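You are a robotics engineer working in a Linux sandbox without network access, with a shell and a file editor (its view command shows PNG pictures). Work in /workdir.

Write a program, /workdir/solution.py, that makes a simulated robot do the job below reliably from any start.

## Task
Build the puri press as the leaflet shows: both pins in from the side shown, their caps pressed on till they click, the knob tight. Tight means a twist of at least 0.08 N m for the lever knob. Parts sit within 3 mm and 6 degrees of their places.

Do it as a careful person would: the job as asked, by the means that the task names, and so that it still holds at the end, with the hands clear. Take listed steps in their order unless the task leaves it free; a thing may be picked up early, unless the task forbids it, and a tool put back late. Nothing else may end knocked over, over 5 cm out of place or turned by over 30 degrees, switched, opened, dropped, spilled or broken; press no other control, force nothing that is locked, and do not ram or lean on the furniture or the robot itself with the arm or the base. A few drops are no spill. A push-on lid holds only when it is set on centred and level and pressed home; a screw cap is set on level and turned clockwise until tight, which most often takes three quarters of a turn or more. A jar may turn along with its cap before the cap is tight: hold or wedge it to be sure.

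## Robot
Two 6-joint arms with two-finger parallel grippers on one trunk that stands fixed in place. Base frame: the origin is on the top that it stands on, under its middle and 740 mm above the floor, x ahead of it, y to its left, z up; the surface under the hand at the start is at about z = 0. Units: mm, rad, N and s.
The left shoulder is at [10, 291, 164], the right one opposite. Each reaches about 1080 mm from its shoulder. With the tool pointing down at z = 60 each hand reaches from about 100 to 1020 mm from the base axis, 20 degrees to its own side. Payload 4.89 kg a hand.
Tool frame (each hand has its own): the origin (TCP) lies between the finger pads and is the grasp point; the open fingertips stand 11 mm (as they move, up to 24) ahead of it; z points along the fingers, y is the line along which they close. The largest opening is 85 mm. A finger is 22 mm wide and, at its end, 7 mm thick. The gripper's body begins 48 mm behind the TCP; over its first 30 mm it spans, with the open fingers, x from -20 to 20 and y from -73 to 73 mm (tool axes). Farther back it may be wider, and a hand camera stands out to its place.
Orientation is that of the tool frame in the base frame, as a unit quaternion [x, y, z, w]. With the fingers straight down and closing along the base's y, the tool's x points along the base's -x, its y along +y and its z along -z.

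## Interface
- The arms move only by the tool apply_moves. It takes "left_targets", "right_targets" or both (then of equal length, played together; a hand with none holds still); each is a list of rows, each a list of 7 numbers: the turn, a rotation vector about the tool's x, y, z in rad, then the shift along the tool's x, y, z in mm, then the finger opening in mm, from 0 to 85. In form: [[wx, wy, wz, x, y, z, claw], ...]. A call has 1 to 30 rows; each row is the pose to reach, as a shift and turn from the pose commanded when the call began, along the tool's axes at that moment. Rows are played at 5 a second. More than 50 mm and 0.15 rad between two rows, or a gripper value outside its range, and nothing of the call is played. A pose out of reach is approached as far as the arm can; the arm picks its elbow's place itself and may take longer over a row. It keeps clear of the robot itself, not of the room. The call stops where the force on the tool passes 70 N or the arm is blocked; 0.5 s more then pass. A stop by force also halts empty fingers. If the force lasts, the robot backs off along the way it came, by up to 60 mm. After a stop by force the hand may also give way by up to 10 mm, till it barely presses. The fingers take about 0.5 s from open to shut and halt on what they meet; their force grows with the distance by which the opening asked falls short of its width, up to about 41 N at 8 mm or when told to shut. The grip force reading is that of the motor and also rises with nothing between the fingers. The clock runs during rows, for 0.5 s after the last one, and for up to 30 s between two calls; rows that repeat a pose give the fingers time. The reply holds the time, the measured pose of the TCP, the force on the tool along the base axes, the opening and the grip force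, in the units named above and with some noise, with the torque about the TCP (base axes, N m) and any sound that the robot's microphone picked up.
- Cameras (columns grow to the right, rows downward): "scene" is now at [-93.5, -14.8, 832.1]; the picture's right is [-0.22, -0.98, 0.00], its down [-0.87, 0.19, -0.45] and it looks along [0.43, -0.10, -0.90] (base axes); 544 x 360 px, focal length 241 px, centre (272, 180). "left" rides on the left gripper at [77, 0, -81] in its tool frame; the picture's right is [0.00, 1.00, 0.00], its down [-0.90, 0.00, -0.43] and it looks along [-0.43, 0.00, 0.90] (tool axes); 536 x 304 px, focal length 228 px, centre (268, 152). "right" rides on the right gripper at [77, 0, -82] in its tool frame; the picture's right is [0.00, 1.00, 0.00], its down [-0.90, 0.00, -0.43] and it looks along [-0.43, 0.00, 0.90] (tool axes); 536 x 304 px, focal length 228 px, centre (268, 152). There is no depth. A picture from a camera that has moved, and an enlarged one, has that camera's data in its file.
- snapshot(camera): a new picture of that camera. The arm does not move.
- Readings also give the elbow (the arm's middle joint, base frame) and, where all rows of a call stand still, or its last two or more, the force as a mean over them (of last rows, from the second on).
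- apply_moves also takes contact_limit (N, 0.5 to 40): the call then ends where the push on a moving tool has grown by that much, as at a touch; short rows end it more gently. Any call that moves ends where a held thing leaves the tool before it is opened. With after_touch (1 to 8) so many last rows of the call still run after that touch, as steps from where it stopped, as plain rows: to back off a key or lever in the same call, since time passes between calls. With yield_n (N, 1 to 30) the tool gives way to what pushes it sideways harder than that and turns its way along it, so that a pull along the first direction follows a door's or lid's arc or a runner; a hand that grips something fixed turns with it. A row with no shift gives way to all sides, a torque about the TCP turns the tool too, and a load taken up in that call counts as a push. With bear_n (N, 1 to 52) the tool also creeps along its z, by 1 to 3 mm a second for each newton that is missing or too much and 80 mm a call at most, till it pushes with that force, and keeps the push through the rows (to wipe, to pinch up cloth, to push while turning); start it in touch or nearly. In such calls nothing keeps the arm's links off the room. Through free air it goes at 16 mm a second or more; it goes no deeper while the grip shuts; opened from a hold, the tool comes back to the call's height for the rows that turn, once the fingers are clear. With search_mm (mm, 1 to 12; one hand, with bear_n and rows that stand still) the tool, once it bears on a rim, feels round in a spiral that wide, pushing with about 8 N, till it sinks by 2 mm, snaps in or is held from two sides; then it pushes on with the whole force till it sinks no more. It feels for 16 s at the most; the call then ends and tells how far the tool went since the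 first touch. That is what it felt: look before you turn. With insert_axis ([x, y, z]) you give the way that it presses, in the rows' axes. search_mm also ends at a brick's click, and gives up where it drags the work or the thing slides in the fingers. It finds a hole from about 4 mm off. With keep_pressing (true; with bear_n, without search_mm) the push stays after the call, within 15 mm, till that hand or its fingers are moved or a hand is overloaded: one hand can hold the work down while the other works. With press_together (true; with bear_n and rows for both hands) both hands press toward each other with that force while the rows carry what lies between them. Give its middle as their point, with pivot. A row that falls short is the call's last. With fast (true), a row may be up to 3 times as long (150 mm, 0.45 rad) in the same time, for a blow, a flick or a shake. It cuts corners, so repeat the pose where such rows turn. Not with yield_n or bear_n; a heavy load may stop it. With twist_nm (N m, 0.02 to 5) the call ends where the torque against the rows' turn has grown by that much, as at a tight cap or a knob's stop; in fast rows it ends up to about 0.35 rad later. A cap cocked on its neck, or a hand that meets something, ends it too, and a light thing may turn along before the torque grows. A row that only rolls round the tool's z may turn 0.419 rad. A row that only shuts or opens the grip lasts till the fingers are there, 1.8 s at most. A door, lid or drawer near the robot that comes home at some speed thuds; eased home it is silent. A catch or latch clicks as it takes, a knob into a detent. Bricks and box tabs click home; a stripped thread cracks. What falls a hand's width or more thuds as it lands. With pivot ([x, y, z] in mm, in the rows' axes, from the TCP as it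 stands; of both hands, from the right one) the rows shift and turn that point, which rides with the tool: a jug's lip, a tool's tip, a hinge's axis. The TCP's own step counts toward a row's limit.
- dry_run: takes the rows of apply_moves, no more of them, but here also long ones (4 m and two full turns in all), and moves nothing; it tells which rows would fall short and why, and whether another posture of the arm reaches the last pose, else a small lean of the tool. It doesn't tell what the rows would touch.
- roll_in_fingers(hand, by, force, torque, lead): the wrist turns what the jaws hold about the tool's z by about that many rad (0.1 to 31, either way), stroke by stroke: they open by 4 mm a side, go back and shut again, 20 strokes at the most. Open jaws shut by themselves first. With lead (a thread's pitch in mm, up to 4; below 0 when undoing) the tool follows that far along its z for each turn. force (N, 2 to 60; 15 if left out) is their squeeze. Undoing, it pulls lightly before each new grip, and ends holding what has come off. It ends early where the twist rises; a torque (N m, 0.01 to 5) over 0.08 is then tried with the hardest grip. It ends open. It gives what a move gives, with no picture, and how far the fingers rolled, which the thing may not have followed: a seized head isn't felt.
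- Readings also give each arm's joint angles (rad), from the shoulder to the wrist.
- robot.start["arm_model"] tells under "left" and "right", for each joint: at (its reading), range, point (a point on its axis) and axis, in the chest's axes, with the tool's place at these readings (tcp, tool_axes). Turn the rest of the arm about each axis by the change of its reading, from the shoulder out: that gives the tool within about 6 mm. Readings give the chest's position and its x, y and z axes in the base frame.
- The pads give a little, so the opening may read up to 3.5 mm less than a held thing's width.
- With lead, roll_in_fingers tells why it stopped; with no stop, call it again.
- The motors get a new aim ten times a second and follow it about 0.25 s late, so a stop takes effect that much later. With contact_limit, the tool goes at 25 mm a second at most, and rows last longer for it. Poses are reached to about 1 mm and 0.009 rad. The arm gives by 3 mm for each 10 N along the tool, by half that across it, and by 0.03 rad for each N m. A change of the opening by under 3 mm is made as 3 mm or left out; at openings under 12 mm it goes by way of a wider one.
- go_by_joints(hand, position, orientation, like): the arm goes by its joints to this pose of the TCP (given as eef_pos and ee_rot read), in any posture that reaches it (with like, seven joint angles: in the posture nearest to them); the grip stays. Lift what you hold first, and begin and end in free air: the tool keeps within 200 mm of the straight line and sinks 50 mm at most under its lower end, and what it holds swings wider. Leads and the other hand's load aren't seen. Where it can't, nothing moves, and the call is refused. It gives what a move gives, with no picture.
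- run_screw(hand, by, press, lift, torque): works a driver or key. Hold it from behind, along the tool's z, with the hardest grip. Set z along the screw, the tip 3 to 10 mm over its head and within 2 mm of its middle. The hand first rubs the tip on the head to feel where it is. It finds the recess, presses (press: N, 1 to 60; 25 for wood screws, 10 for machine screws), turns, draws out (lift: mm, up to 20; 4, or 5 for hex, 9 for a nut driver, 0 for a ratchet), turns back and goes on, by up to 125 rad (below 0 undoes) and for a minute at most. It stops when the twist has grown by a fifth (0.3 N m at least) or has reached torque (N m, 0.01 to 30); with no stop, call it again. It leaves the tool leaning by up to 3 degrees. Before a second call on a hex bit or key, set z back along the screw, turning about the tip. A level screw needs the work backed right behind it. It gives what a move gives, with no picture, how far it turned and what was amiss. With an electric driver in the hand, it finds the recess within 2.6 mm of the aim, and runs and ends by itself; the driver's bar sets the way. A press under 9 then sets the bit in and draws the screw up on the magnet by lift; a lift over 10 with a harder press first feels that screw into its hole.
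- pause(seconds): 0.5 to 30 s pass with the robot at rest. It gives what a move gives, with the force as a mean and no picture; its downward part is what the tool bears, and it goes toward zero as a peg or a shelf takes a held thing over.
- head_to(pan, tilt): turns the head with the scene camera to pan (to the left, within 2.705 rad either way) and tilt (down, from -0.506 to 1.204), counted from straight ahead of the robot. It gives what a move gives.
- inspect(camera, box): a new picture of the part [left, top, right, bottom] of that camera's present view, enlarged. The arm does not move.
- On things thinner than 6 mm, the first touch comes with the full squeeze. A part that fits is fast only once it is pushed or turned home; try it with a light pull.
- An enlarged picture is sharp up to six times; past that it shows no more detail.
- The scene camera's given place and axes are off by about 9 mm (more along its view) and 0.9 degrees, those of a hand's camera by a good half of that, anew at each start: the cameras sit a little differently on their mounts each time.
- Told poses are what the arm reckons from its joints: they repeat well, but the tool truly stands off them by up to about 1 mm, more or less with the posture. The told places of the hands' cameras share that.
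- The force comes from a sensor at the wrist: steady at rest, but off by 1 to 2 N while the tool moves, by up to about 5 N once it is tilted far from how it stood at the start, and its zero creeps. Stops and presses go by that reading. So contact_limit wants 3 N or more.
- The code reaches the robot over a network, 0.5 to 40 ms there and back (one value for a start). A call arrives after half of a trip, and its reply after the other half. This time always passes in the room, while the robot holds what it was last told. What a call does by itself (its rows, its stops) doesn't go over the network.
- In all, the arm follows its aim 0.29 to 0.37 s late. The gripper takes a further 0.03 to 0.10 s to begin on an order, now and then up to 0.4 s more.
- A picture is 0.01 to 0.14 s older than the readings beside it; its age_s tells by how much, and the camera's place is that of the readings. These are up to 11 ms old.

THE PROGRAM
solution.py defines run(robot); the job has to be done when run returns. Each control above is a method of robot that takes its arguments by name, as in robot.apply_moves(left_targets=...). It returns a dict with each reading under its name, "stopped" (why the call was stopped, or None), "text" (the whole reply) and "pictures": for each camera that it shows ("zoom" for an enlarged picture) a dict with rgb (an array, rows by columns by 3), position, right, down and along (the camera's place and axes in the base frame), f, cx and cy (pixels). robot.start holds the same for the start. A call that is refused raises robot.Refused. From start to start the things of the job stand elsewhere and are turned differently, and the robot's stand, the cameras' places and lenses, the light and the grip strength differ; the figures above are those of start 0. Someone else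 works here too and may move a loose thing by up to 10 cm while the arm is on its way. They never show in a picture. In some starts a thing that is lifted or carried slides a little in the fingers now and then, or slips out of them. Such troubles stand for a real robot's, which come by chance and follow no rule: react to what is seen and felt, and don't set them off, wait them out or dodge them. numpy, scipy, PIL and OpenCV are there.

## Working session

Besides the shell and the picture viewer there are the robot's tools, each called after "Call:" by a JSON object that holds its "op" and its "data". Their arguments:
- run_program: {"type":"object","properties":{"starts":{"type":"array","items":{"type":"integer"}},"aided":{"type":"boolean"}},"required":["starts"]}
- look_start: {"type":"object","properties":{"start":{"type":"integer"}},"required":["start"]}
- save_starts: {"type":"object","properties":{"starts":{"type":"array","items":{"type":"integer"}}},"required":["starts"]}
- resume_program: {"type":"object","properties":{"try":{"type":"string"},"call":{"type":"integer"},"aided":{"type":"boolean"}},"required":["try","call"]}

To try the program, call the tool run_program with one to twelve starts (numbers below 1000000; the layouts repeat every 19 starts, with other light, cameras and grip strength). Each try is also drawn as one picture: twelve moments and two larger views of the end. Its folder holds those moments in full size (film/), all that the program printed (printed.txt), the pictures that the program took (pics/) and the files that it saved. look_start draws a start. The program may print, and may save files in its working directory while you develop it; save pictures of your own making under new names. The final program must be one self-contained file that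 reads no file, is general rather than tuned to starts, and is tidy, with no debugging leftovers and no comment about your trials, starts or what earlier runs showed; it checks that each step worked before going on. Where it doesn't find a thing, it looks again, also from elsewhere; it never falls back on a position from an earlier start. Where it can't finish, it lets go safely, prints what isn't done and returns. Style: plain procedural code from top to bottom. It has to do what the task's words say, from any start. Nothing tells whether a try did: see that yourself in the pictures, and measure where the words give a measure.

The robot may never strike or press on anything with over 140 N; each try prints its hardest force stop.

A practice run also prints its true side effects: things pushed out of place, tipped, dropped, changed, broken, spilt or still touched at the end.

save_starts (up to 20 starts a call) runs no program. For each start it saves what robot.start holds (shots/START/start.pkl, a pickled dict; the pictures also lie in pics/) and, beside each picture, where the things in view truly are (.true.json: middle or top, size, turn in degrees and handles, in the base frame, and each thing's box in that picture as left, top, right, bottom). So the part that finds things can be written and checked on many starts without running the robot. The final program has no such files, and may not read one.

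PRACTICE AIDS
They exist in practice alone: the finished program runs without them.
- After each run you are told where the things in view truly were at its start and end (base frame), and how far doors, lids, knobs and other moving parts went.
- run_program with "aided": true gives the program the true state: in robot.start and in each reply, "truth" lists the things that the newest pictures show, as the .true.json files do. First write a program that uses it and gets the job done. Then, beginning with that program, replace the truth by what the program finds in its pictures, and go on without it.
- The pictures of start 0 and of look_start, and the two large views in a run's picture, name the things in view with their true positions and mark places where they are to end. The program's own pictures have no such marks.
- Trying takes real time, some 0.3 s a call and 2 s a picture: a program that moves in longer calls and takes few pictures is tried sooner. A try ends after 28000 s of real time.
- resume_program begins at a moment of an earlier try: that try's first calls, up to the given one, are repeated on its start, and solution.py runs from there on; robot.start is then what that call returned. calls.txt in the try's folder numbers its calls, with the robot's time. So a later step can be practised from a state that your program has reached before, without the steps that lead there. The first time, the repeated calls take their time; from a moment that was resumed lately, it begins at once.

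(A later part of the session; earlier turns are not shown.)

```bash
cd /workdir && ls && wc -l src/*.py && ls runs 2>/dev/null | tail; cat build.sh; cat dev/lg.sh
```

```text
build.sh
dev
pics
runs
shots
solution.py
src
start0
  268 src/a_geo.py
  289 src/b_fit.py
  209 src/c_move.py
  173 src/d_find.py
  537 src/e_job.py
   95 src/z_dev.py
 1571 total
020_start24
020_start46
020_start49
020_start54
021_start951
021_start954
021_start957
021_start959
021_start960
021_start962
#!/bin/bash
cd /workdir
if [ "$1" = final ]; then cat src/[a-e]_*.py > solution.py; else cat src/[a-e]_*.py src/z_dev.py > solution.py; fi
python -c "import solution" && python -m pyflakes solution.py 2>/dev/null; rm -rf __pycache__; wc -l solution.py
#!/bin/bash
# lg.sh run pattern-to-drop
grep -v -e '<lookout' -e 'the force on the tool' /workdir/runs/$1/log.txt | sed -e 's/  */ /g' -e 's/\[ /[/g' | cut -c1-${2:-200}
```

```bash
cd /workdir && cat src/a_geo.py src/b_fit.py
```

```text
"""Builds the puri press: plate, far pin and cap, lever, near pin and cap, knob.

Every part is found by fitting its outline to the pictures of the hand cameras. One hand
carries a part while the other hand's camera watches it being lined up with the base.
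Lengths are in mm, angles in rad; a pose is a 4 x 4 matrix in the robot's base frame.
"""
from functools import lru_cache, partial

import cv2
import numpy as np
from numpy.linalg import inv, norm
from scipy.spatial.transform import Rotation

EX, EY, EZ = np.eye(3)
DOWN = np.diag([-1.0, 1.0, -1.0])       # tool pointing down, its camera toward the robot
SIDE = {"left": 1, "right": -1}
OTHER = {"left": "right", "right": "left"}
BOARD = 12.0                            # height of the board's top
PLATE_TOP = 36.0                        # and of the plate's top on the base
WORK_PLACE = (230, 420)                 # how far from the base parts are searched for
WRIST = 242                             # from the TCP back to the middle of the wrist
LUG = 21.4                              # from the middle of a hinge to a lug's outer face

link = {}       # the robot and its latest reading
lens = {}       # camera: its picture size, focal length and told place
mount = {}      # camera: how far it truly sits off its told place
claw = {}       # hand: the opening asked for
held = {}       # name: the hand that carries it, its grip, and its pose in the tool frame
where = {}      # name: pose of each thing that has been found
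built = []      # names of the parts that are on the base
fast = []       # names of the caps that have clicked, and of the knob once it is tight
snags = []      # tool poses at which a grip has failed


# ---------------------------------------------------------------- poses

def unit(v):
    return np.asarray(v, float) / (norm(v, axis=-1, keepdims=True) + 1e-12)


def turn(w):
    return Rotation.from_rotvec(w).as_matrix()


def rotvec(R):
    return Rotation.from_matrix(R).as_rotvec()


def frame(p=(0, 0, 0), R=np.eye(3)):
    T = np.eye(4)
    T[:3, :3], T[:3, 3] = R, p
    return T


def at(T, points):
    return np.asarray(points, float) @ T[:3, :3].T + T[:3, 3]


def moved(T, shift):
    return frame(shift) @ T


def swing(a, b):
    """The smallest turn that takes direction a to direction b."""
    axis = np.cross(a, b)
    return (unit(axis) if norm(axis) > 1e-9 else EX) * np.arctan2(norm(axis), a @ b)


# ---------------------------------------------------------------- shapes
# A shape is a list of rods, boxes and drawn rings with rounded edges. Each lists points on
# its edges as (point, tangent, normal of one face, normal of the other face).

def circle(z, radius, count):
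    angle = (np.arange(count) + 0.5) * 2 * np.pi / count
    out = np.stack([np.cos(angle), np.sin(angle), 0 * angle], 1)
    return z * EZ + radius * out, np.cross(EZ, out), out


def solid(T, soft, edges, **size):
    edges = np.array(edges) @ T[:3, :3].T
    edges[:, 0] += T[:3, 3]
    return dict(size, T=T, back=inv(T), soft=soft, edges=edges)


def rod(a, b, radius, radius_b=None, soft=0.5):
    a, b = np.array(a, float), np.array(b, float)
    half = norm(b - a) / 2 - soft
    ra, rb = radius - soft, (radius_b or radius) - soft
    taper, edges = (rb - ra) / (2 * half), []
    for end, r in ((-1, ra), (1, rb)):
        points, tangents, out = circle(end * half, r, int(24 + 1.2 * r))
        edges += list(np.stack([points, tangents, 0 * out + end * EZ, unit(out - taper * EZ)], 1))
    T = frame((a + b) / 2, turn(swing(EZ, unit(b - a))))
    return solid(T, soft, edges, half=half, radius=(ra + rb) / 2, taper=taper)


def box(low, high, soft=0.6, T=np.eye(4)):
    low, high = np.minimum(low, high) + soft, np.maximum(low, high) - soft
    half, edges = (high - low) / 2, []
    for i in range(3):
        along, one, two = np.roll(np.eye(3), -i, 0)
        count = int(min(3 + half[i] / 3, 30))
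        for t in (np.arange(count) + 0.5) * 2 / count - 1:
            edges += [[half * (t * along + p * one + q * two), along, p * one, q * two]
                      for p in (-1, 1) for q in (-1, 1)]
    return solid(T @ frame((low + high) / 2), soft, edges, corner=half)


def ring(centre, normal, radius, seam=False):
    points, tangents, out = circle(0, radius, 32)
    face = out if seam else 0 * out + EZ
    edges = np.stack([points, tangents, face, face], 1)
    return solid(frame(centre, turn(swing(EZ, normal))), 0, edges)


def eye(x, z, half_width):
    return [rod([x, -half_width, z], [x, half_width, z], 10),
            ring([x, half_width, z], EY, 5.5), ring([x, -half_width, z], -EY, 5.5)]


def lugs(x, z):
    return [part for s in (-1, 1) for part in (
        rod([x, s * 12.6, z], [x, s * LUG, z], 11), box([x - 10.5, s * 12.6, 18], [x + 10.5, s * LUG, z - 5.8]),
        ring([x, s * LUG, z], s * EY, 5.5), ring([x, s * 12.6, z], -s * EY, 5.5))]


# Each part goes onto the base along its own -z.
SHAPES = {
    "base": [rod([0, 0, 10.3], [0, 0, 20], 75), *lugs(93.2, 31), *lugs(-93.2, 54.2),
             box([71, -LUG, 10.3], [104, LUG, 19.6]), box([-71, -LUG, 10.3], [-104, LUG, 19.6])],
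    "plate": [rod([0, 0, 0], [0, 0, 5], 75), box([-58, -8.7, 1], [61.6, 8.7, 25.7]),
              box([58.9, -11.4, 5], [89, 11.4, 17.8]), *eye(93.2, 11, 11.6)],
    "lever": [box([4, -8, -7.6], [205, 8, 7.6]), rod([205.4, 0, -7.9], [205.4, 0, 7.9], 11.9),
              rod([205.4, 0, 0], [205.4, 0, 19.9], 3.9, soft=0.9), *eye(0, 0, 11.6)],
    "pin": [rod([0, 0, 0], [0, 0, 16], 8, soft=1), rod([0, 0, 2], [0, 0, -51.6], 3.9, soft=0),
            rod([0, 0, -51.6], [0, 0, -54.3], 3.9, 2.2, soft=0)],
    "cap": [rod([0, 0, 0], [0, 0, 16], 8.9, soft=1), ring([0, 0, 0], -EZ, 4.6), ring([0, 0, 10.2], EZ, 8.9, seam=True)],
    "knob": [rod([0, 0, 0], [0, 0, 16], 10), rod([0, 0, 15.3], [0, 0, 32], 16, soft=4.5),
             ring([0, 0, 0], -EZ, 4.4)],
    "leaflet": [box([0, -210, 0], [3, 210, 303], T=frame(R=turn(0.506 * EY)))],
}
MIDDLE = {"base": (0, 0, 20), "plate": (0, 0, 8), "lever": (103, 0, 0), "pin": (0, 0, -15),
          "cap": (0, 0, 8), "knob": (0, 0, 19), "leaflet": (0, 0, 0)}
SPREAD = {"base": 112, "plate": 105, "lever": 116, "pin": 40, "cap": 13, "knob": 22, "leaflet": 230}
ROUND = ("pin", "cap", "knob")
# The ways a thing can lie: its turn, and the height of its middle over what it lies on.
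RESTS = {
    "base": [(0 * EX, 20)], "plate": [(0 * EX, 8)], "leaflet": [(0 * EX, -BOARD)],
    "lever": [(0 * EX, 13), (1.571 * EX, 12), (-1.571 * EX, 12), (3.142 * EX, 14)],
    "pin": [(1.571 * EY, 10)],
    "cap": [(1.571 * EY, 13), (0 * EX, 8), (3.142 * EX, 8)],
    "knob": [(0 * EX, 19), (1.571 * EY, 16), (1.28 * EY, 15), (3.142 * EX, 13)],
}
# The colour of a thing, as weights of log red, green and blue that set it off from wood.
GREY, GOLD, RED, WHITE = (-1, 0, 1), (0, 0.7, -0.7), (0.7, -0.7, 0), (-0.2, 0.2, 0.4)
TINT = {"base": GREY, "plate": GREY, "lever": GREY, "pin": GOLD, "cap": RED, "knob": RED, "leaflet": WHITE}


def kind(name):
    return name.split()[-1]


def middle(name, pose=None):
    return at(where[name] if pose is None else pose, MIDDLE[kind(name)])


def fingertip(opening):
    """How far the fingertips stand ahead of the TCP."""
    return 24 - 13 * ((opening - 10) / 75) ** 2


@lru_cache(maxsize=None)
def gripper(opening):
    """The hand with its camera and wrist, in the tool frame."""
    tip, y, knuckle = fingertip(opening), opening / 2, 56 + opening / 9
    parts = [box([-20, -38, -80], [20, 38, -49]), box([-32, -42, -100], [32, 42, -76]),
             rod([0, 0, -90], [0, 0, -280], 44), box([40, -24, -120], [94, 24, -84]),
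             box([-75, -24, -150], [0, 24, -105])]
    for s in (-1, 1):
        hinge, root = np.array([0, s * (y + 6), tip - 40]), np.array([0, s * 14, -60])
        bar = frame(hinge, turn(swing(-EZ, unit(root - hinge))))
        parts += [box([-11, s * y, tip - 38], [11, s * (y + 7), tip]),
                  box([-8, s * (y + 5), tip - 45], [8, s * (y + 15), tip - 5]),
                  box([-19, -s * 4, 4], [19, s * 14, -norm(root - hinge)], T=bar),
                  rod([0, s * (y + 16), tip - 42], [0, s * (y + 28), tip - 58], 9),
                  rod([0, s * (y + 28), tip - 58], [0, s * knuckle, -70], 9)]
    return parts


def dots(shape):
    return np.concatenate([part["edges"][:, 0] for part in shape])


def lowest(shape, T):
    return min(at(T, part["edges"][:, 0])[:, 2].min() - part["soft"] for part in shape)


def gap(shape, points):
    """Distance of each point from the shape."""
    least = np.full(len(points), 1e3)
    for part in shape:
        p = at(part["back"], points)
        if "corner" in part:
            q = abs(p) - part["corner"]
        elif "radius" in part:
            q = np.c_[abs(p[:, 2]) - part["half"], norm(p[:, :2], axis=1) - part["radius"]]
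        else:
            continue
        least = np.minimum(least, norm(np.maximum(q, 0), axis=1) + np.minimum(q.max(1), 0) - part["soft"])
    return least


def apart(one, pose, other, other_pose):
    """The least distance between two shapes."""
    T = inv(pose) @ other_pose
    return min(gap(one, at(T, dots(other))).min(), gap(other, at(inv(T), dots(one))).min())


def covered(shape, points, viewpoint):
    """Which of the points the shape hides from the viewpoint."""
    hit = np.zeros(len(points), bool)
    for part in shape:
        p, grow = at(part["back"], points), 0.7 * part["soft"] - 0.3
        d = at(part["back"], viewpoint) - p + 1e-9
        if "corner" in part:
            mid, reach = -p / d, (part["corner"] + grow) / abs(d)
        elif "radius" in part:
            flat = (d[:, :2] ** 2).sum(1)
            t = -(p[:, :2] * d[:, :2]).sum(1) / flat
            radius = part["radius"] - abs(part["taper"]) * part["half"] + grow
            inside = radius ** 2 - ((p + t[:, None] * d)[:, :2] ** 2).sum(1)
            mid = np.c_[t, -p[:, 2] / d[:, 2]]
            reach = np.c_[np.sqrt(np.maximum(inside, 0) / flat), (part["half"] + grow) / abs(d[:, 2])]
        else:
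            continue
        hit |= np.maximum((mid - reach).max(1), 0) < np.minimum((mid + reach).min(1), 0.9)
    return hit


def outline(shape, viewpoint):
    """The edges that show from the viewpoint: points, tangents, outward normals, and
    whether each is on the silhouette."""
    found = []
    for part in shape:
        points, tangents, one, two = part["edges"].transpose(1, 0, 2)
        sight = unit(viewpoint - points)
        face_one, face_two = (one * sight).sum(1), (two * sight).sum(1)
        out = unit(np.cross(tangents, sight))
        out *= np.where(((one + two) * out).sum(1) < 0, -1, 1)[:, None]
        rim = face_one * face_two < 0
        keep = rim | ((face_one > 0) & (part["soft"] < 1.1))
        points = points + part["soft"] * np.where(rim[:, None], out, unit(one + two))
        found.append([x[keep] for x in (points, tangents, out, rim)])
        if "radius" in part:
            p, R = at(part["back"], viewpoint), part["T"][:3, :3]
            cos = (part["radius"] + part["soft"] + part["taper"] * p[2]) / (norm(p[:2]) + 1e-9)
            count, toward = int(3 + part["half"] * 0.7), unit(p * [1, 1, 0])
            z = ((np.arange(count) + 0.5) * 2 / count - 1)[:, None] * part["half"]
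            for s in (-1, 1) if abs(cos) < 0.98 else ():
                side = cos * toward + s * np.sqrt(1 - cos ** 2) * np.cross(EZ, toward)
                out, along = unit(side - part["taper"] * EZ), EZ + part["taper"] * side
                points = at(part["T"], part["radius"] * side + z * along + part["soft"] * out)
                found.append([points, 0 * z + R @ unit(along), 0 * z + R @ out, np.ones(count, bool)])
    found = [np.concatenate(x) for x in zip(*found)]
    shows = ~covered(shape, found[0], viewpoint)
    return [x[shows] for x in found]


# ---------------------------------------------------------------- fitting shapes to pictures

SEEN, SURE = 0.42, 0.6          # shares of an outline that have to show in the pictures
LOOSE = [8, 8, 8, 10, 10, 20]   # play of a loose part, in mm and hundredths of a rad


def nudge(x):
    """The small pose for a shift in mm and a turn in hundredths of a rad."""
    return frame(x[:3], turn(x[3:] / 100))


def told(picture):
    axes = np.stack([picture["right"], picture["down"], picture["along"]], 1)
    return frame(picture["position"], Rotation.from_matrix(axes).as_matrix())


def make_view(camera, picture, hands):
    smooth = cv2.GaussianBlur(picture["rgb"].astype(np.float32), (0, 0), 0.6)
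    return dict(camera=camera, told=told(picture), f=picture["f"], centre=np.array([picture["cx"], picture["cy"]]),
                rgb=smooth, logs=np.log(smooth + 12), hands=hands, off=np.zeros(6), maps={})


def eye_of(view):
    return view["told"] @ nudge(mount[view["camera"]] + view["off"])


def pixels(view, points):
    q = at(inv(eye_of(view)), points)
    return q[..., :2] / np.maximum(q[..., 2:], 1e-3) * view["f"] + view["centre"]


def pixels_per_mm(view, point):
    return view["f"] / norm(point - eye_of(view)[:3, 3])


def unhidden(view, name, points):
    """Which points lie in the picture with no hand or other thing in front of them."""
    uv, viewpoint = pixels(view, points), eye_of(view)[:3, 3]
    free = ((uv > 3) & (uv < np.array(view["rgb"].shape[1::-1]) - 3)).all(1)
    for shape, T in view["hands"] + [(SHAPES[kind(n)], T) for n, T in where.items() if n != name]:
        free[free] = ~covered(shape, at(inv(T), points[free]), at(inv(T), viewpoint))
    return free


def traced(view, name, pose):
    """The thing's outline at this pose: points, their pixels and outward directions in the
    picture, and whether each is on the silhouette."""
    points, tangents, out, rim = outline(SHAPES[kind(name)], at(inv(pose), eye_of(view)[:3, 3]))
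    uv, ahead, beyond = (pixels(view, at(pose, points + 0.1 * d)) for d in (0, tangents, out))
    across = unit(ahead - uv)[:, ::-1] * [-1, 1]
    return points, uv, across * np.where(((beyond - uv) * across).sum(1) < 0, -1, 1)[:, None], rim


def sample(image, uv):
    uv = (uv - 0.5).astype(np.float32)
    return cv2.remap(image, uv[..., 0], uv[..., 1], cv2.INTER_CUBIC, borderMode=cv2.BORDER_REPLICATE)


def marks(view, name, pose, span):
    """The picture's edges within span mm of the thing's outline, or None if it hardly shows."""
    points, uv, across, rim = traced(view, name, pose)
    free = unhidden(view, name, at(pose, points))
    if free.sum() < 12:
        return None
    points, uv, across, rim = points[free], uv[free], across[free], rim[free]
    scale = pixels_per_mm(view, middle(name, pose))
    span = np.clip(span * scale, 1.2, 40)
    steps = np.arange(-2 * int(span) - 4, 2 * int(span) + 5) * 0.5
    line, along = uv[:, None] + steps[:, None] * across[:, None], across[:, None, ::-1] * [-1, 1]
    profile = sum(sample(view["rgb"], line + t * along) for t in (-1.5, 0, 1.5)) / 3
    steps, slope = steps[1:-1], norm(profile[:, 2:] - profile[:, :-2], axis=2)
    peak = (slope >= np.roll(slope, 1, 1)) & (slope >= np.roll(slope, -1, 1)) & (abs(steps) <= span)
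    merit = peak * slope / (slope + 15) * np.exp(-0.5 * (steps / span) ** 2)
    if kind(name) == "pin":     # highlights on brass make edges too, but its colour doesn't end there
        colour = cv2.blur(np.log(np.maximum(profile, 0) + 12) @ TINT["pin"], (5, 1))
        merit[rim] *= np.clip(0.5 + 15 * (colour[:, :-2] - colour[:, 2:]), 0.1, 1.2)[rim]
    row, best = np.arange(len(uv)), np.clip(merit.argmax(1), 1, len(steps) - 2)
    a, b, c = (slope[row, best + k] for k in (-1, 0, 1))
    off = steps[best] + np.clip(0.25 * (a - c) / np.minimum(a - 2 * b + c, -1e-6), -0.25, 0.25)
    weight = (merit[row, best] > 0.2) * np.where(rim, 1, 0.5)
    sharp = peak[row, best] * np.clip(b / 12 - 0.2, 0, 1) * np.exp(-0.5 * (off / max(0.6, 0.35 * scale)) ** 2)
    sides = sample(view["logs"], uv[:, None] + np.array([-1, 1])[:, None] * across[:, None] * max(2, 1.2 * scale))
    tinted = np.clip((sides[:, 0] - sides[:, 1]) @ TINT[kind(name)] / 0.2, -1, 1)
    return dict(points=points, uv=uv + off[:, None] * across, across=across, rim=rim, weight=weight, scale=scale,
                sharp=sharp, tinted=tinted[rim], share=free.mean())


def match(views, name, pose):
    """How much the pictures speak for the pose, and what share of its outline they bear out."""
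    seen = [m for m in (marks(view, name, pose, 0.8) for view in views) if m]
    if not seen:
        return -np.inf, 0.0
    sharp, tinted = (np.concatenate([m[key] for m in seen]) for key in ("sharp", "tinted"))
    shown = 2 * max(m["share"] for m in seen)
    if kind(name) in ROUND:
        sharp = sharp * np.clip(2.5 * tinted.sum() / max(len(tinted), 1), 0, 1) * min(1, 0.1 + shown)
    return (sharp - 0.35).sum(), sharp.mean() * min(1, 0.4 + shown)


def fit(views, guesses, spans, calibrate=False):
    """Moves the things, and the cameras a little, till the outlines lie on the pictures' edges.
    guesses: name -> (pose, axes, how far it may shift along and turn about these axes).
    With the light a thing looks a little fatter or thinner; that is allowed for in each picture."""
    names, cameras = list(guesses), sorted({view["camera"] for view in views}) if calibrate else []
    x = np.array([np.zeros(6)] * len(names) + [view["off"] for view in views] + [mount[c] for c in cameras])
    play = np.array([guesses[n][2] for n in names] + [[0.6] * 3 + [0.1] * 3] * len(views)
                    + [[6] * 3 + [1] * 3] * len(cameras), float).ravel()
    play = np.r_[play, np.full(len(views) * len(names), 0.15)]
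    poses = {n: guesses[n][0] for n in names}
    for span in spans:
        slopes, errors, weights = [np.zeros((0, len(play)))], [[]], [[]]
        for v, view in enumerate(views):
            C = eye_of(view)
            for i, name in enumerate(names):
                m = marks(view, name, poses[name], span)
                if m:
                    points, axes = at(poses[name], m["points"]), guesses[name][1]
                    q, noise = at(inv(C), points), max(0.4, 0.12 * m["scale"])
                    pull = np.c_[m["across"], -(m["across"] * q[:, :2]).sum(1) / q[:, 2]] * view["f"] / q[:, 2:]
                    push, lever = pull @ C[:3, :3].T, points - middle(name, poses[name])
                    J, swell = np.zeros((len(q), *x.shape)), np.zeros((len(q), len(views), len(names)))
                    J[:, i] = np.c_[push @ axes, np.cross(lever, push) @ axes / 100]
                    J[:, len(names) + v] = -np.c_[pull, np.cross(q, pull) / 100]
                    if calibrate:
                        J[:, len(names) + len(views) + cameras.index(view["camera"])] = J[:, len(names) + v]
                    swell[:, v, i] = m["rim"] * m["scale"]
                    slopes.append(np.c_[J.reshape(len(q), -1), swell.reshape(len(q), -1)] / noise)
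                    errors.append(((m["uv"] - pixels(view, points)) * m["across"]).sum(1) / noise)
                    weights.append(m["weight"] / 4)
        J, error, weight = np.vstack(slopes), np.concatenate(errors), np.concatenate(weights)
        step, so_far = np.zeros(len(play)), np.pad(x.ravel(), (0, len(play) - x.size))
        for tolerance in np.array([5, 5, 2, 1, 1, 1]) * max(1, 3 * span):
            w = weight / (1 + ((error - J @ step) / tolerance) ** 2)
            step = np.linalg.solve(J.T @ (J * w[:, None]) + np.diag(play ** -2), J.T @ (w * error) - so_far / play ** 2)
        x = x + step[:x.size].reshape(x.shape)
        for name, change in zip(names, x):
            pose, axes, _ = guesses[name]
            about = frame(middle(name, pose), axes)
            poses[name] = about @ nudge(change) @ inv(about) @ pose
        for view, off in zip(views, x[len(names):]):
            view["off"] = off
        mount.update(zip(cameras, x[len(names) + len(views):]))
    return poses


def edge_maps(view, what, shrink):
    """For creases and for silhouettes, and for 16 directions: how like such an edge each spot
    of the shrunken picture is."""
    if (what, shrink) not in view["maps"]:
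        rgb, logs = (cv2.resize(view[key], None, fx=shrink, fy=shrink, interpolation=cv2.INTER_AREA) for key in ("rgb", "logs"))
        (dx, dy), (tx, ty) = (np.gradient(image, axis=(1, 0)) for image in (rgb, logs @ np.float32(TINT[what])))
        xx, xy, yy = (dx * dx).sum(2), (dx * dy).sum(2), (dy * dy).sum(2)
        maps, part = np.zeros((2, 16, *xx.shape), np.int8), 0.5 if TINT[what] == GREY else 0.75
        for k in range(16):
            cos, sin = float(np.cos(k * np.pi / 8)), float(np.sin(k * np.pi / 8))
            across = np.maximum(cos * cos * xx + 2 * cos * sin * xy + sin * sin * yy, 0)
            slope = np.maximum(np.sqrt(across) - np.sqrt(np.maximum(xx + yy - across, 0)), 0)
            edge, tint = slope / (slope + 10), np.clip(-(cos * tx + sin * ty) / 0.1, -1, 1)
            for rim, raw in enumerate((0.5 * edge, (1 - part) * edge + part * tint)):
                wide = cv2.GaussianBlur(cv2.dilate(raw, np.ones((3, 3))), (0, 0), 0.8)
                maps[rim, k, 1:-1, 1:-1] = 120 * wide[1:-1, 1:-1]
        view["maps"][what, shrink] = maps
    return view["maps"][what, shrink]


def sweep(view, name, turns, places, slack):
    """A score for each turn of the thing and each place of its middle, blurred by slack mm."""
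    centre, C, mid = places.mean(0), eye_of(view), MIDDLE[kind(name)]
    shrink = min(1, 2 ** (round(2 * np.log2(1.5 / (slack * pixels_per_mm(view, centre)))) / 2))
    maps, ahead, scores = edge_maps(view, kind(name), shrink), at(inv(C), places).astype(np.float32), []
    rows, columns = maps.shape[2:]
    for R in turns:
        pose = frame(centre - R @ mid, R)
        points, _, across, rim = traced(view, name, pose)
        some = np.flatnonzero(unhidden(view, name, at(pose, points)) | (np.ptp(places, axis=0).max() > 40))
        if len(some) < 12:
            scores.append(np.zeros(len(places)))
            continue
        some = some[np.linspace(0, len(some) - 1, 90 if len(places) > 999 else 300).astype(int)]
        way = np.rint(np.arctan2(across[some, 1], across[some, 0]) * 8 / np.pi).astype(int) % 16
        q = ((points[some] - mid) @ R.T @ C[:3, :3]).astype(np.float32)
        zoom = np.float32(view["f"] * shrink) / np.maximum(ahead[:, 2:] + q[:, 2], 1)
        u, v = (np.clip((ahead[:, k, None] + q[:, k]) * zoom + np.float32(view["centre"][k] * shrink),
                        0, size - 1).astype(np.int32) for k, size in enumerate((columns, rows)))
        scores.append(maps.take(((rim[some] * 16 + way) * rows + v) * columns + u).mean(1))
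    return np.array(scores)


def peaks(views, name, turns, places, slack, count):
    """The likeliest (score, pose) from a sweep, each at another place."""
    scores, found = sum(sweep(view, name, turns, places, slack) for view in views), []
    for _ in range(count):
        t, p = np.unravel_index(scores.argmax(), scores.shape)
        found.append((scores[t, p], frame(places[p] - turns[t] @ MIDDLE[kind(name)], turns[t])))
        scores[:, norm(places - places[p], axis=1) < 4 * slack] = -np.inf
    return found


def lattice(reach, step):
    return np.stack(np.meshgrid(*(np.arange(-(r // step), r // step + 1) * step for r in reach)), -1).reshape(-1, len(reach))


def close_in(views, name, pose, axes, play, reach, arc):
    """Closes in on a pose that is right to within reach mm and arc rad: first by ever finer
    sweeps, along and about those of the axes that have play, then by fitting."""
    views, slack = [dict(view) for view in views], max(reach / 5, 0.9)
    while reach > 1.5:
        step = max(slack / SPREAD[kind(name)], arc / 10)
        places = middle(name, pose) + lattice(reach * (play[:3] > 2), slack) @ axes.T
        turns = turn(lattice([arc], step) * axes[:, play[3:].argmax()]) @ pose[:3, :3]
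        pose = peaks(views, name, turns, places, slack, 1)[0][1]
        reach, arc, slack = 1.3 * slack, min(1.3 * step, arc), slack / 2
    pose = fit(views, {name: (pose, axes, play)}, [2, 1.4, 1, 0.7])[name]
    return (*match(views, name, pose), pose)


def home_in(views, name, pose, axes, play, reach):
    """The match and the exact pose of a thing that is within reach mm of this pose. The outline
    of a cap is much the same at any turn, so for a cap several turns are tried."""
    play, about = np.array(play), frame(middle(name, pose))
    hinge = axes[:, play[3:].argmax()]
    if kind(name) == "cap" and reach and abs(hinge @ pose[:3, 2]) < 0.8:
        return best(close_in(views, name, about @ frame(R=turn(angle * hinge)) @ inv(about) @ pose, axes, play, reach, 0)
                    for angle in np.linspace(-1.4, 1.4, 9))
    return close_in(views, name, pose, axes, play, reach, 2 * reach / SPREAD[kind(name)])


def best(results):
    return max(results, key=lambda result: result[0], default=(-np.inf, 0.0, None))


def clashes(name, pose):
    """Whether the thing at this pose would be inside another one that looks like it."""
    solids = [part for part in SHAPES[kind(name)] if "corner" in part or "radius" in part]
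    cores = at(pose, [part["T"][:3, 3] for part in solids])
    depths = np.array([-gap([part], part["T"][None, :3, 3])[0] for part in solids])
    return any((gap(SHAPES[kind(other)], at(inv(T), cores)) < 0.6 * depths - 1.5).any()
               for other, T in where.items() if other != name and TINT[kind(other)] == TINT[kind(name)])


def rough(views, name, centre, reach, floors, count):
    """Likely poses of a thing that lies within reach (x, y) of centre, on one of the floors."""
    what = kind(name)
    slack = np.clip(SPREAD[what] / 20, 2, 8)
    grid = lattice(reach, 1.3 * slack) + centre[:2]
    grid = np.vstack([np.c_[grid, np.full(len(grid), floor + 10.0)] for floor in floors])
    if what in ROUND:
        coloured = np.zeros(len(grid), bool)
        for view in views:
            colour = view["logs"] @ TINT[what]
            colour = cv2.dilate(colour, np.ones((9, 9))) - np.median(colour)
            shows = unhidden(view, name, grid + 10 * EZ) & unhidden(view, name, grid)
            u, v = pixels(view, grid[shows]).astype(int).T
            coloured[shows] |= colour[v, u] > 0.12
        grid = grid[coloured]
        for other in where:
            if other != name and TINT[kind(other)] == TINT[what] and abs(middle(other)[2] - floors[0]) < 35:
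                level = grid * [1, 1, 0] + middle(other) * EZ
                grid = grid[gap(SHAPES[kind(other)], at(inv(where[other]), level)) > 6]
    found = []
    for lie, height in RESTS[what] if len(grid) else []:
        steps = 1 if what in ROUND and not lie[1] else 2 * int(max(1.6 * SPREAD[what] / slack, 10))
        yaws = np.linspace(-0.3, 0.3, 15) if what == "leaflet" else np.arange(steps) * 2 * np.pi / steps
        likely = peaks(views, name, turn(np.outer(yaws, EZ)) @ turn(lie), grid + (height - 10) * EZ, slack, count + 8)
        found += [(score, pose) for score, pose in likely if score > 0 and not clashes(name, pose)][:count]
    found.sort(key=lambda item: -item[0])
    return [pose for score, pose in found if score > 0.7 * found[0][0]], slack


def either_way(name, pose):
    """The pose, and the same turned end for end."""
    about = frame(MIDDLE[kind(name)])
    flipped = pose @ about @ frame(R=turn(np.pi * (EX if kind(name) in ROUND else EZ))) @ inv(about)
    return [pose] if name == "leaflet" else [pose, flipped]


def spot(views, name, centre, reach, floors=(BOARD,), count=1):
    """The match and the pose of a thing that lies near centre."""
    play, results = [8, 8, 8, 1, 1, 10] if name in ("base", "leaflet") else LOOSE, []
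    for floor in floors:
        guesses, slack = rough(views, name, centre, reach, [floor], count)
        results += [home_in(views, name, pose, np.eye(3), play, 3 + 1.5 * slack)
                    for guess in guesses for pose in either_way(name, guess)]
        results = [result for result in results if not clashes(name, result[2])]
        if best(results)[1] > SURE:
            break
    return best(results)
```

```bash
cd /workdir && cat src/c_move.py src/d_find.py
```

```text
# ---------------------------------------------------------------- moving

class Setback(Exception):
    """A step didn't go as it should."""


def tool(hand):
    reading = link["reading"]
    return frame(reading[hand + "_eef_pos"], Rotation.from_quat(reading[hand + "_ee_rot"]).as_matrix())


def opening(hand):
    return link["reading"][hand + "_opening"]


def force(hand):
    return np.array(link["reading"][hand + "_contact_force"])


def hand_shape(hand):
    return gripper(round(opening(hand))), tool(hand)


def loads(hand):
    return [name for name, load in held.items() if load["hand"] == hand]


def take_note(reply):
    """Keeps the reading after a move and follows what is carried. Tells why the move stopped."""
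    link["reading"] = reply
    link["heard"] += str(reply.get("heard", ""))
    for name, load in list(held.items()):
        where[name] = tool(load["hand"]) @ load["pose"]
        if opening(load["hand"]) < 3 or "left the tool" in (reply["stopped"] or ""):
            del held[name]
            if not started(name):
                del where[name]
            raise Setback(f"the {name} slipped out of the fingers")
    return reply["stopped"]


def easy_yaw(hand, T):
    """The yaw of the tool at which the wrist is in the middle of its range."""
    reach = at(T, -WRIST * EZ) - link["robot"].start["arm_model"][hand]["point"][0]
    return np.arctan2(reach[1], reach[0]) + SIDE[hand] * np.arcsin(min(133 / norm(reach[:2]), 1))


def unfold(hand, T):
    """A tool pose as place, lean and yaw, with the yaw inside the wrist's range."""
    lean, easy = swing(-EZ, T[:3, 2]), easy_yaw(hand, T)
    yaw = rotvec(turn(-lean) @ T[:3, :3] @ DOWN)[2]
    return np.r_[T[:3, 3], lean, easy + (yaw - easy + np.pi) % (2 * np.pi) - np.pi]


def steps(hand, goals, stride=45.0, twist=0.135):
    """Poses that lead the tool from where it is through the goals."""
    poses, here = [], unfold(hand, tool(hand))
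    for goal in goals:
        way = unfold(hand, goal) - here
        count = int(max(norm(way[:3]) / stride, (norm(way[3:6]) + abs(way[6])) / twist)) + 1
        poses += [frame(v[:3], turn(v[3:6]) @ turn(v[6] * EZ) @ DOWN)
                  for v in np.linspace(here, here + way, count + 1)[1:]]
        here = here + way
    return poses


def rows(hand, start, poses):
    """The poses as rows of a call, with turns that run on unbroken past half a turn."""
    result, last = [], np.zeros(3)
    for T in inv(start) @ np.array(poses):
        w = rotvec(T[:3, :3])
        last = min((w + 2 * np.pi * k * unit(w) for k in (0, -1, 1)), key=lambda v: norm(v - last))
        result.append([*last.tolist(), *T[:3, 3].tolist(), float(claw[hand])])
    return result


def play(plans, **options):
    """Takes the hands through their poses. Tells why that stopped early, if it did."""
    starts = {hand: tool(hand) for hand in plans}
    for first in range(0, max(map(len, plans.values())), 22):
        targets = {}
        for hand, poses in plans.items():
            part = poses[first:first + 22]
            targets[hand + "_targets"], starts[hand] = rows(hand, starts[hand], part), part[-1]
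        stopped = take_note(link["robot"].apply_moves(**targets, **options))
        if stopped:
            return stopped
    return None


def move(hand, *goals, stride=45.0, **options):
    stopped = play({hand: steps(hand, goals, stride) + [goals[-1]]}, **options)
    if stopped or norm((tool(hand) - goals[-1])[:3, 3]) > 6:
        raise Setback(f"the {hand} hand didn't get where it was sent")


def settle(hand, goal):
    """Corrects till the tool reads the goal closely."""
    for _ in range(2):
        if norm((tool(hand) - goal)[:3, 3]) > 0.5 or norm((tool(hand) - goal)[:3, :3]) > 0.012:
            move(hand, goal, stride=5, contact_limit=8)


def feel(hand, goal, limit, stride=2.0):
    """Moves toward the goal till the push has grown by limit N. Tells how far short of the goal
    it touched, or 0 if it touched nothing."""
    start = tool(hand)
    if not play({hand: steps(hand, [goal], stride)}, contact_limit=limit):
        return 0.0
    return max((goal - tool(hand))[:3, 3] @ unit((goal - start)[:3, 3]), 0.1)


def shift(hand, by, stride=15.0):
    play({hand: steps(hand, [moved(tool(hand), by)], stride)})


def set_fingers(hand, width):
    if claw[hand] != width:
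        claw[hand] = width
        play({hand: [tool(hand)] * 3})


def reaches(hand, goals):
    for stride, twist in ((45, 0.135), (70, 0.25), (120, 0.4), (500, 1.0)):
        poses = steps(hand, goals, stride, twist)
        if len(poses) <= 30:
            break
    try:
        reply = link["robot"].dry_run(**{hand + "_targets": rows(hand, tool(hand), poses)})
    except link["robot"].Refused:
        return False
    return not any("fall short" in key for key in reply)


def wrist_room(hand, T):
    """The least distance of the wrist's links from the board, the things, and the wall that may
    stand right behind the leaflet."""
    across = turn(easy_yaw(hand, T) * EZ) @ EY
    back = unit(np.cross(across, T[:3, 2]))
    points = at(T, -WRIST * EZ) + np.array([0 * back, 50 * back] + [100 * back + d * SIDE[hand] * across for d in (0, 65, 130)])
    gaps = [gap(SHAPES[kind(name)], at(inv(pose), points)).min() for name, pose in where.items()]
    wall = where["leaflet"][0, 3] + 190 if "leaflet" in where else np.inf
    return min([points[:, 2].min() - BOARD, wall - points[:, 0].max(), *gaps]) - 55


def attainable(hand, poses):
    """Whether the arm can take the tool through these poses, wherever it is now."""
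    return (all(wrist_room(hand, T) > 10 for T in poses)
            and reaches(hand, [hub(hand, tool(hand)), hub(hand, poses[0]), *poses]))


def room(shape, T, skip=()):
    """The least distance of the shape at this pose from the things that lie about."""
    least = 60.0
    for name, pose in where.items():
        if name not in skip:
            if name == "leaflet" or gap(shape, at(inv(T), [middle(name)]))[0] < SPREAD[kind(name)] + least:
                least = min(least, apart(shape, T, SHAPES[kind(name)], pose))
    return least


def clearance(hand, T):
    """The least distance of the hand and its load from the board, the things and the other hand."""
    bodies = [(hand_shape(hand)[0], T)]
    bodies += [(SHAPES[kind(name)], T @ held[name]["pose"]) for name in loads(hand)]
    others = [hand_shape(OTHER[hand])] if norm((T - tool(OTHER[hand]))[:3, 3]) < 450 else []
    return min(min([room(shape, pose, loads(hand)), lowest(shape, pose) - BOARD, wrist_room(hand, T)]
                   + [apart(shape, pose, *other) for other in others]) for shape, pose in bodies)


def hub(hand, T, height=200):
    """A place in front of the robot where the hand can turn freely."""
    return frame([320, 190 * SIDE[hand], height], T[:3, :3])


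def route(hand, goal):
    """Waypoints to the goal that keep clear of everything, or None."""
    start = tool(hand)
    ends = [(T[:3, 3], clearance(hand, T)) for T in (start, goal)]
    choices = [[]]
    for height in (120, 180, 260, 360):
        up, over = (moved(T, max(height - T[2, 3], 0) * EZ) for T in (start, goal))
        turning = [hub(hand, start, height), hub(hand, goal, height)]
        choices += [[up], [over], [up, over], turning, [up, *turning, over]]
    for via in choices:
        if all(clearance(hand, T) > min([25] + [free - 1.5 + 0.1 * norm(T[:3, 3] - end) for end, free in ends])
               for T in steps(hand, via + [goal], 30, 0.2)) and reaches(hand, via + [goal]):
            return via + [goal]
    return None


def travel(hand, goal):
    """Goes to the goal by a clear way. A hand that is hemmed in first feels its way up."""
    for _ in range(3):
        if norm(tool(hand) - goal) < 3:
            return
        way = route(hand, goal)
        if way:
            return move(hand, *way)
        feel(hand, moved(tool(hand), 35 * EZ), 6, 5)
    raise Setback(f"the {hand} hand has no clear way")


def go_home(*hands):
    for hand in hands:
        if not loads(hand):
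            travel(hand, frame([480, 560 * SIDE[hand], 300], DOWN))


# ---------------------------------------------------------------- looking and finding

def camera_at(camera, T=None):
    """Where a hand's camera is when its tool has this pose."""
    if camera in SIDE:
        return (tool(camera) if T is None else T) @ lens[camera]["place"] @ nudge(mount[camera])
    return lens[camera]["place"] @ nudge(mount[camera])


def look(camera, point, radius):
    """A picture enlarged to show about that radius round the point."""
    centre, f, q = lens[camera]["centre"], lens[camera]["f"], at(inv(camera_at(camera)), point)
    half = centre / np.clip(centre[1] * norm(q) / (f * radius), 1, 6)
    aim = np.clip(q[:2] / max(q[2], 1) * f + centre, half, 2 * centre - half)
    reply = link["robot"].inspect(camera=camera, box=np.r_[aim - half, aim + half].tolist())
    return make_view(camera, reply["pictures"]["zoom"], [hand_shape(hand) for hand in SIDE])


def lookout(hand, point, bearing, slant, distance, *names):
    """Brings the hand's camera to look at the point from about that distance, along that
    bearing and that slant from straight down, with little of the named things hidden."""
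    set_fingers(hand, 85)
    targets = {name: at(where[name], dots(SHAPES[kind(name)])) for name in names if name in where}
    targets = {name: p[np.argsort(norm(p - point, axis=1))[:200:5]] for name, p in targets.items()} or {"": point[None]}
    screens = {n: (SHAPES[kind(n)], T) for n, T in where.items() if norm(middle(n) - point) < SPREAD[kind(n)] + 120}
    screens["hand"] = hand_shape(OTHER[hand])
    place, options = lens[hand]["place"], []
    for veer in np.arange(-8, 9) * 0.35:
        for steeper, off, farther in ((0, -0.1, 0), (0, 0.3, 0), (0, 0.3, 70), (0.3, -0.1, 0), (-0.2, -0.25, 70)):
            R = turn((bearing + veer) * EZ) @ turn((0.445 + off + steeper - slant) * EY) @ DOWN
            ray = R @ place[:3, :3] @ [0, np.sin(off), np.cos(off)]
            viewpoint = point - (distance + farther) * ray
            hidden = sum(np.any([covered(shape, at(inv(T), points), at(inv(T), viewpoint))
                                 for other, (shape, T) in screens.items() if other != name], 0).mean()
                         for name, points in targets.items())
            cost = abs(veer) + abs(steeper) + 0.5 * abs(off) + farther / 400 + 2 * hidden
            options.append((cost, frame(viewpoint - R @ place[:3, 3], R)))
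    for _, T in sorted(options, key=lambda option: option[0]):
        if norm(tool(hand) - T) < 5:
            return
        if T[2, 3] > 100 and clearance(hand, T) > 30 and attainable(hand, [T]):
            way = route(hand, T)
            if way:
                return move(hand, *way)
    raise Setback(f"the {hand} camera has nowhere to look from")


def place_base(pose):
    """Takes the base, with all that is built on it, to be at this pose."""
    change = pose @ inv(where["base"])
    for name in ["base"] + built:
        where[name] = change @ where[name]


def find(views, name, centre, reach, count=1):
    """The pose of a thing that has to be in the pictures."""
    _, share, pose = spot(views, name, centre, reach, count=count)
    if share < 0.7 * SEEN:
        raise Setback(f"the {name} isn't to be seen")
    return pose


def calibrate(attempt):
    """Finds the base and the leaflet, and works out from several views of the base how the
    cameras sit on their mounts."""
    where.clear()
    mount.update({camera: np.zeros(6) for camera in mount})
    go_home(*SIDE)
    take_note(link["robot"].head_to(pan=0.15 * np.sin(2.0 * attempt), tilt=1.1))
    picture = link["robot"].snapshot(camera="scene")["pictures"]["scene"]
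    lens["scene"]["place"] = told(picture)
    wide = make_view("scene", picture, [hand_shape(hand) for hand in SIDE])
    views = [look("scene", np.array([350, 0, 20]), 280)]
    point = middle("base", find(views, "base", np.array([330, 0, 20]), (220, 330), 2 + attempt))
    where["leaflet"] = find([wide], "leaflet", point + 190 * EX, (150, 280), 2)
    for hand, side in SIDE.items():
        for bearing, slant, distance, radius in ((0, 0.3, 250, 130), (-1.57, 0.8, 230, 100), (1.57, 0.35, 220, 100)):
            lookout(hand, point, side * bearing + 0.2 * attempt, slant, distance)
            views.append(look(hand, point, radius))
        go_home(hand)
    alone = [find([view], "base", point, (45, 45)) for view in views]
    guess = frame([*np.mean(alone, 0)[:2, 3], BOARD], turn(rotvec(alone[1][:3, :3]) * EZ))
    for view, pose in zip(views, alone):
        off = inv(view["told"]) @ guess @ inv(pose) @ eye_of(view)
        view["off"] = np.r_[off[:3, 3], 100 * rotvec(off[:3, :3])]
    play = [10, 10, 1, 0.1, 0.1, 5]
    where.update(fit(views, {"base": (guess, np.eye(3), play)}, [1.5, 1, 1, 0.6, 0.6, 0.5], calibrate=True))
    if min(match([view], "base", where["base"])[1] for view in views) < SEEN:
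        raise Setback("the views of the base don't agree")
    where["leaflet"] = find([wide], "leaflet", middle("leaflet"), (50, 50), 2)


def overview(veer):
    """Wide pictures of the work place from the empty hands and from the head."""
    centre, views = middle("base"), []
    go_home(*SIDE)
    for hand, side in SIDE.items():
        if not loads(hand):
            lookout(hand, centre + 170 * side * EY, -side * veer, 0.1 + 0.4 * min(veer, 1), 400)
            views.append(look(hand, centre + 170 * side * EY, 400))
            go_home(hand)
    return views + [look("scene", centre + 40 * EX, 260)]


def take_stock(veer):
    """Finds where the base and the loose parts roughly lie, the big ones first."""
    views = overview(veer)
    if home_in(views, "base", where["base"], np.eye(3), [2, 2, 1, 0.2, 0.2, 2], 0)[1] < SEEN:
        known = dict(where)
        where.clear()
        _, share, pose = spot(views, "base", middle("base", known["base"]), (130, 130), count=2)
        where.update(known)
        if share > SEEN:
            place_base(frame([*pose[:2, 3], BOARD], turn(rotvec(pose[:3, :3]) * EZ)))
    for name in sorted(STEPS, key=lambda name: -SPREAD[kind(name)]):
        if name not in built and name not in held:
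            results = [home_in(views, name, where[name], np.eye(3), [2, 2, 2, 3, 3, 3], 0)] if name in where else []
            results = [result for result in results if not clashes(name, result[2])]
            if best(results)[1] < SEEN + 0.1:
                floors = (BOARD, 0) if kind(name) in ROUND else (BOARD,)
                results.append(spot(views, name, middle("base") + 40 * EX, WORK_PLACE, floors, count=2))
            if best(results)[1] > 0.7 * SEEN:
                where[name] = best(results)[2]


def identify(views, name, point, reach):
    """Whether the pictures show the thing where it should be, or else within reach of the point."""
    results = []
    if name in where:
        floors = [middle(name)[2] - RESTS[kind(name)][0][1]] if middle(name)[2] > 40 else []
        results += [home_in(views, name, where[name], np.eye(3), LOOSE, near) for near in (0, 6)]
    else:
        floors = [PLATE_TOP] if norm((point - middle("base"))[:2]) < 120 else []
    if best(results)[1] < SURE + 0.1:
        results.append(spot(views, name, point, (reach, reach), [BOARD, 0] + floors))
    if best(results)[2] is not None:
        results += [home_in(views, name, pose, np.eye(3), LOOSE, 0) for pose in either_way(name, best(results)[2])]
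    _, share, pose = best(result for result in results if result[1] and not clashes(name, result[2]))
    if share < (SURE if kind(name) == "cap" else SEEN):
        return False
    where[name] = pose
    return True


def nearer_hand(point):
    return "left" if point[1] > middle("base")[1] else "right"


def study(name, point):
    """Looks closely for the thing from two sides. Gives the pictures if it is there."""
    hand, radius, views = nearer_hand(point), SPREAD[kind(name)] + 20, []
    go_home(OTHER[hand])
    for bearing in (SIDE[hand] * 1.3, -SIDE[hand] * 0.8):
        lookout(hand, point, bearing, 0.55, 200 + radius / 2, name)
        views.append(look(hand, point, radius))
    return views if identify(views, name, point, 25) else None


def locate(name):
    """Finds a loose part exactly, and searches for it if it isn't where it was."""
    views = name in where and study(name, middle(name))
    for veer in (0.0, 1.0, 2.2):
        if not views:
            where.pop(name, None)
            floors = (BOARD, 0, PLATE_TOP)
            guesses, _ = rough(overview(veer), name, middle("base") + 40 * EX, WORK_PLACE, floors, 2)
            for guess in guesses[:3]:
                views = views or study(name, middle(name, guess))
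    if not views:
        raise Setback(f"the {name} isn't to be found")
    return views
```

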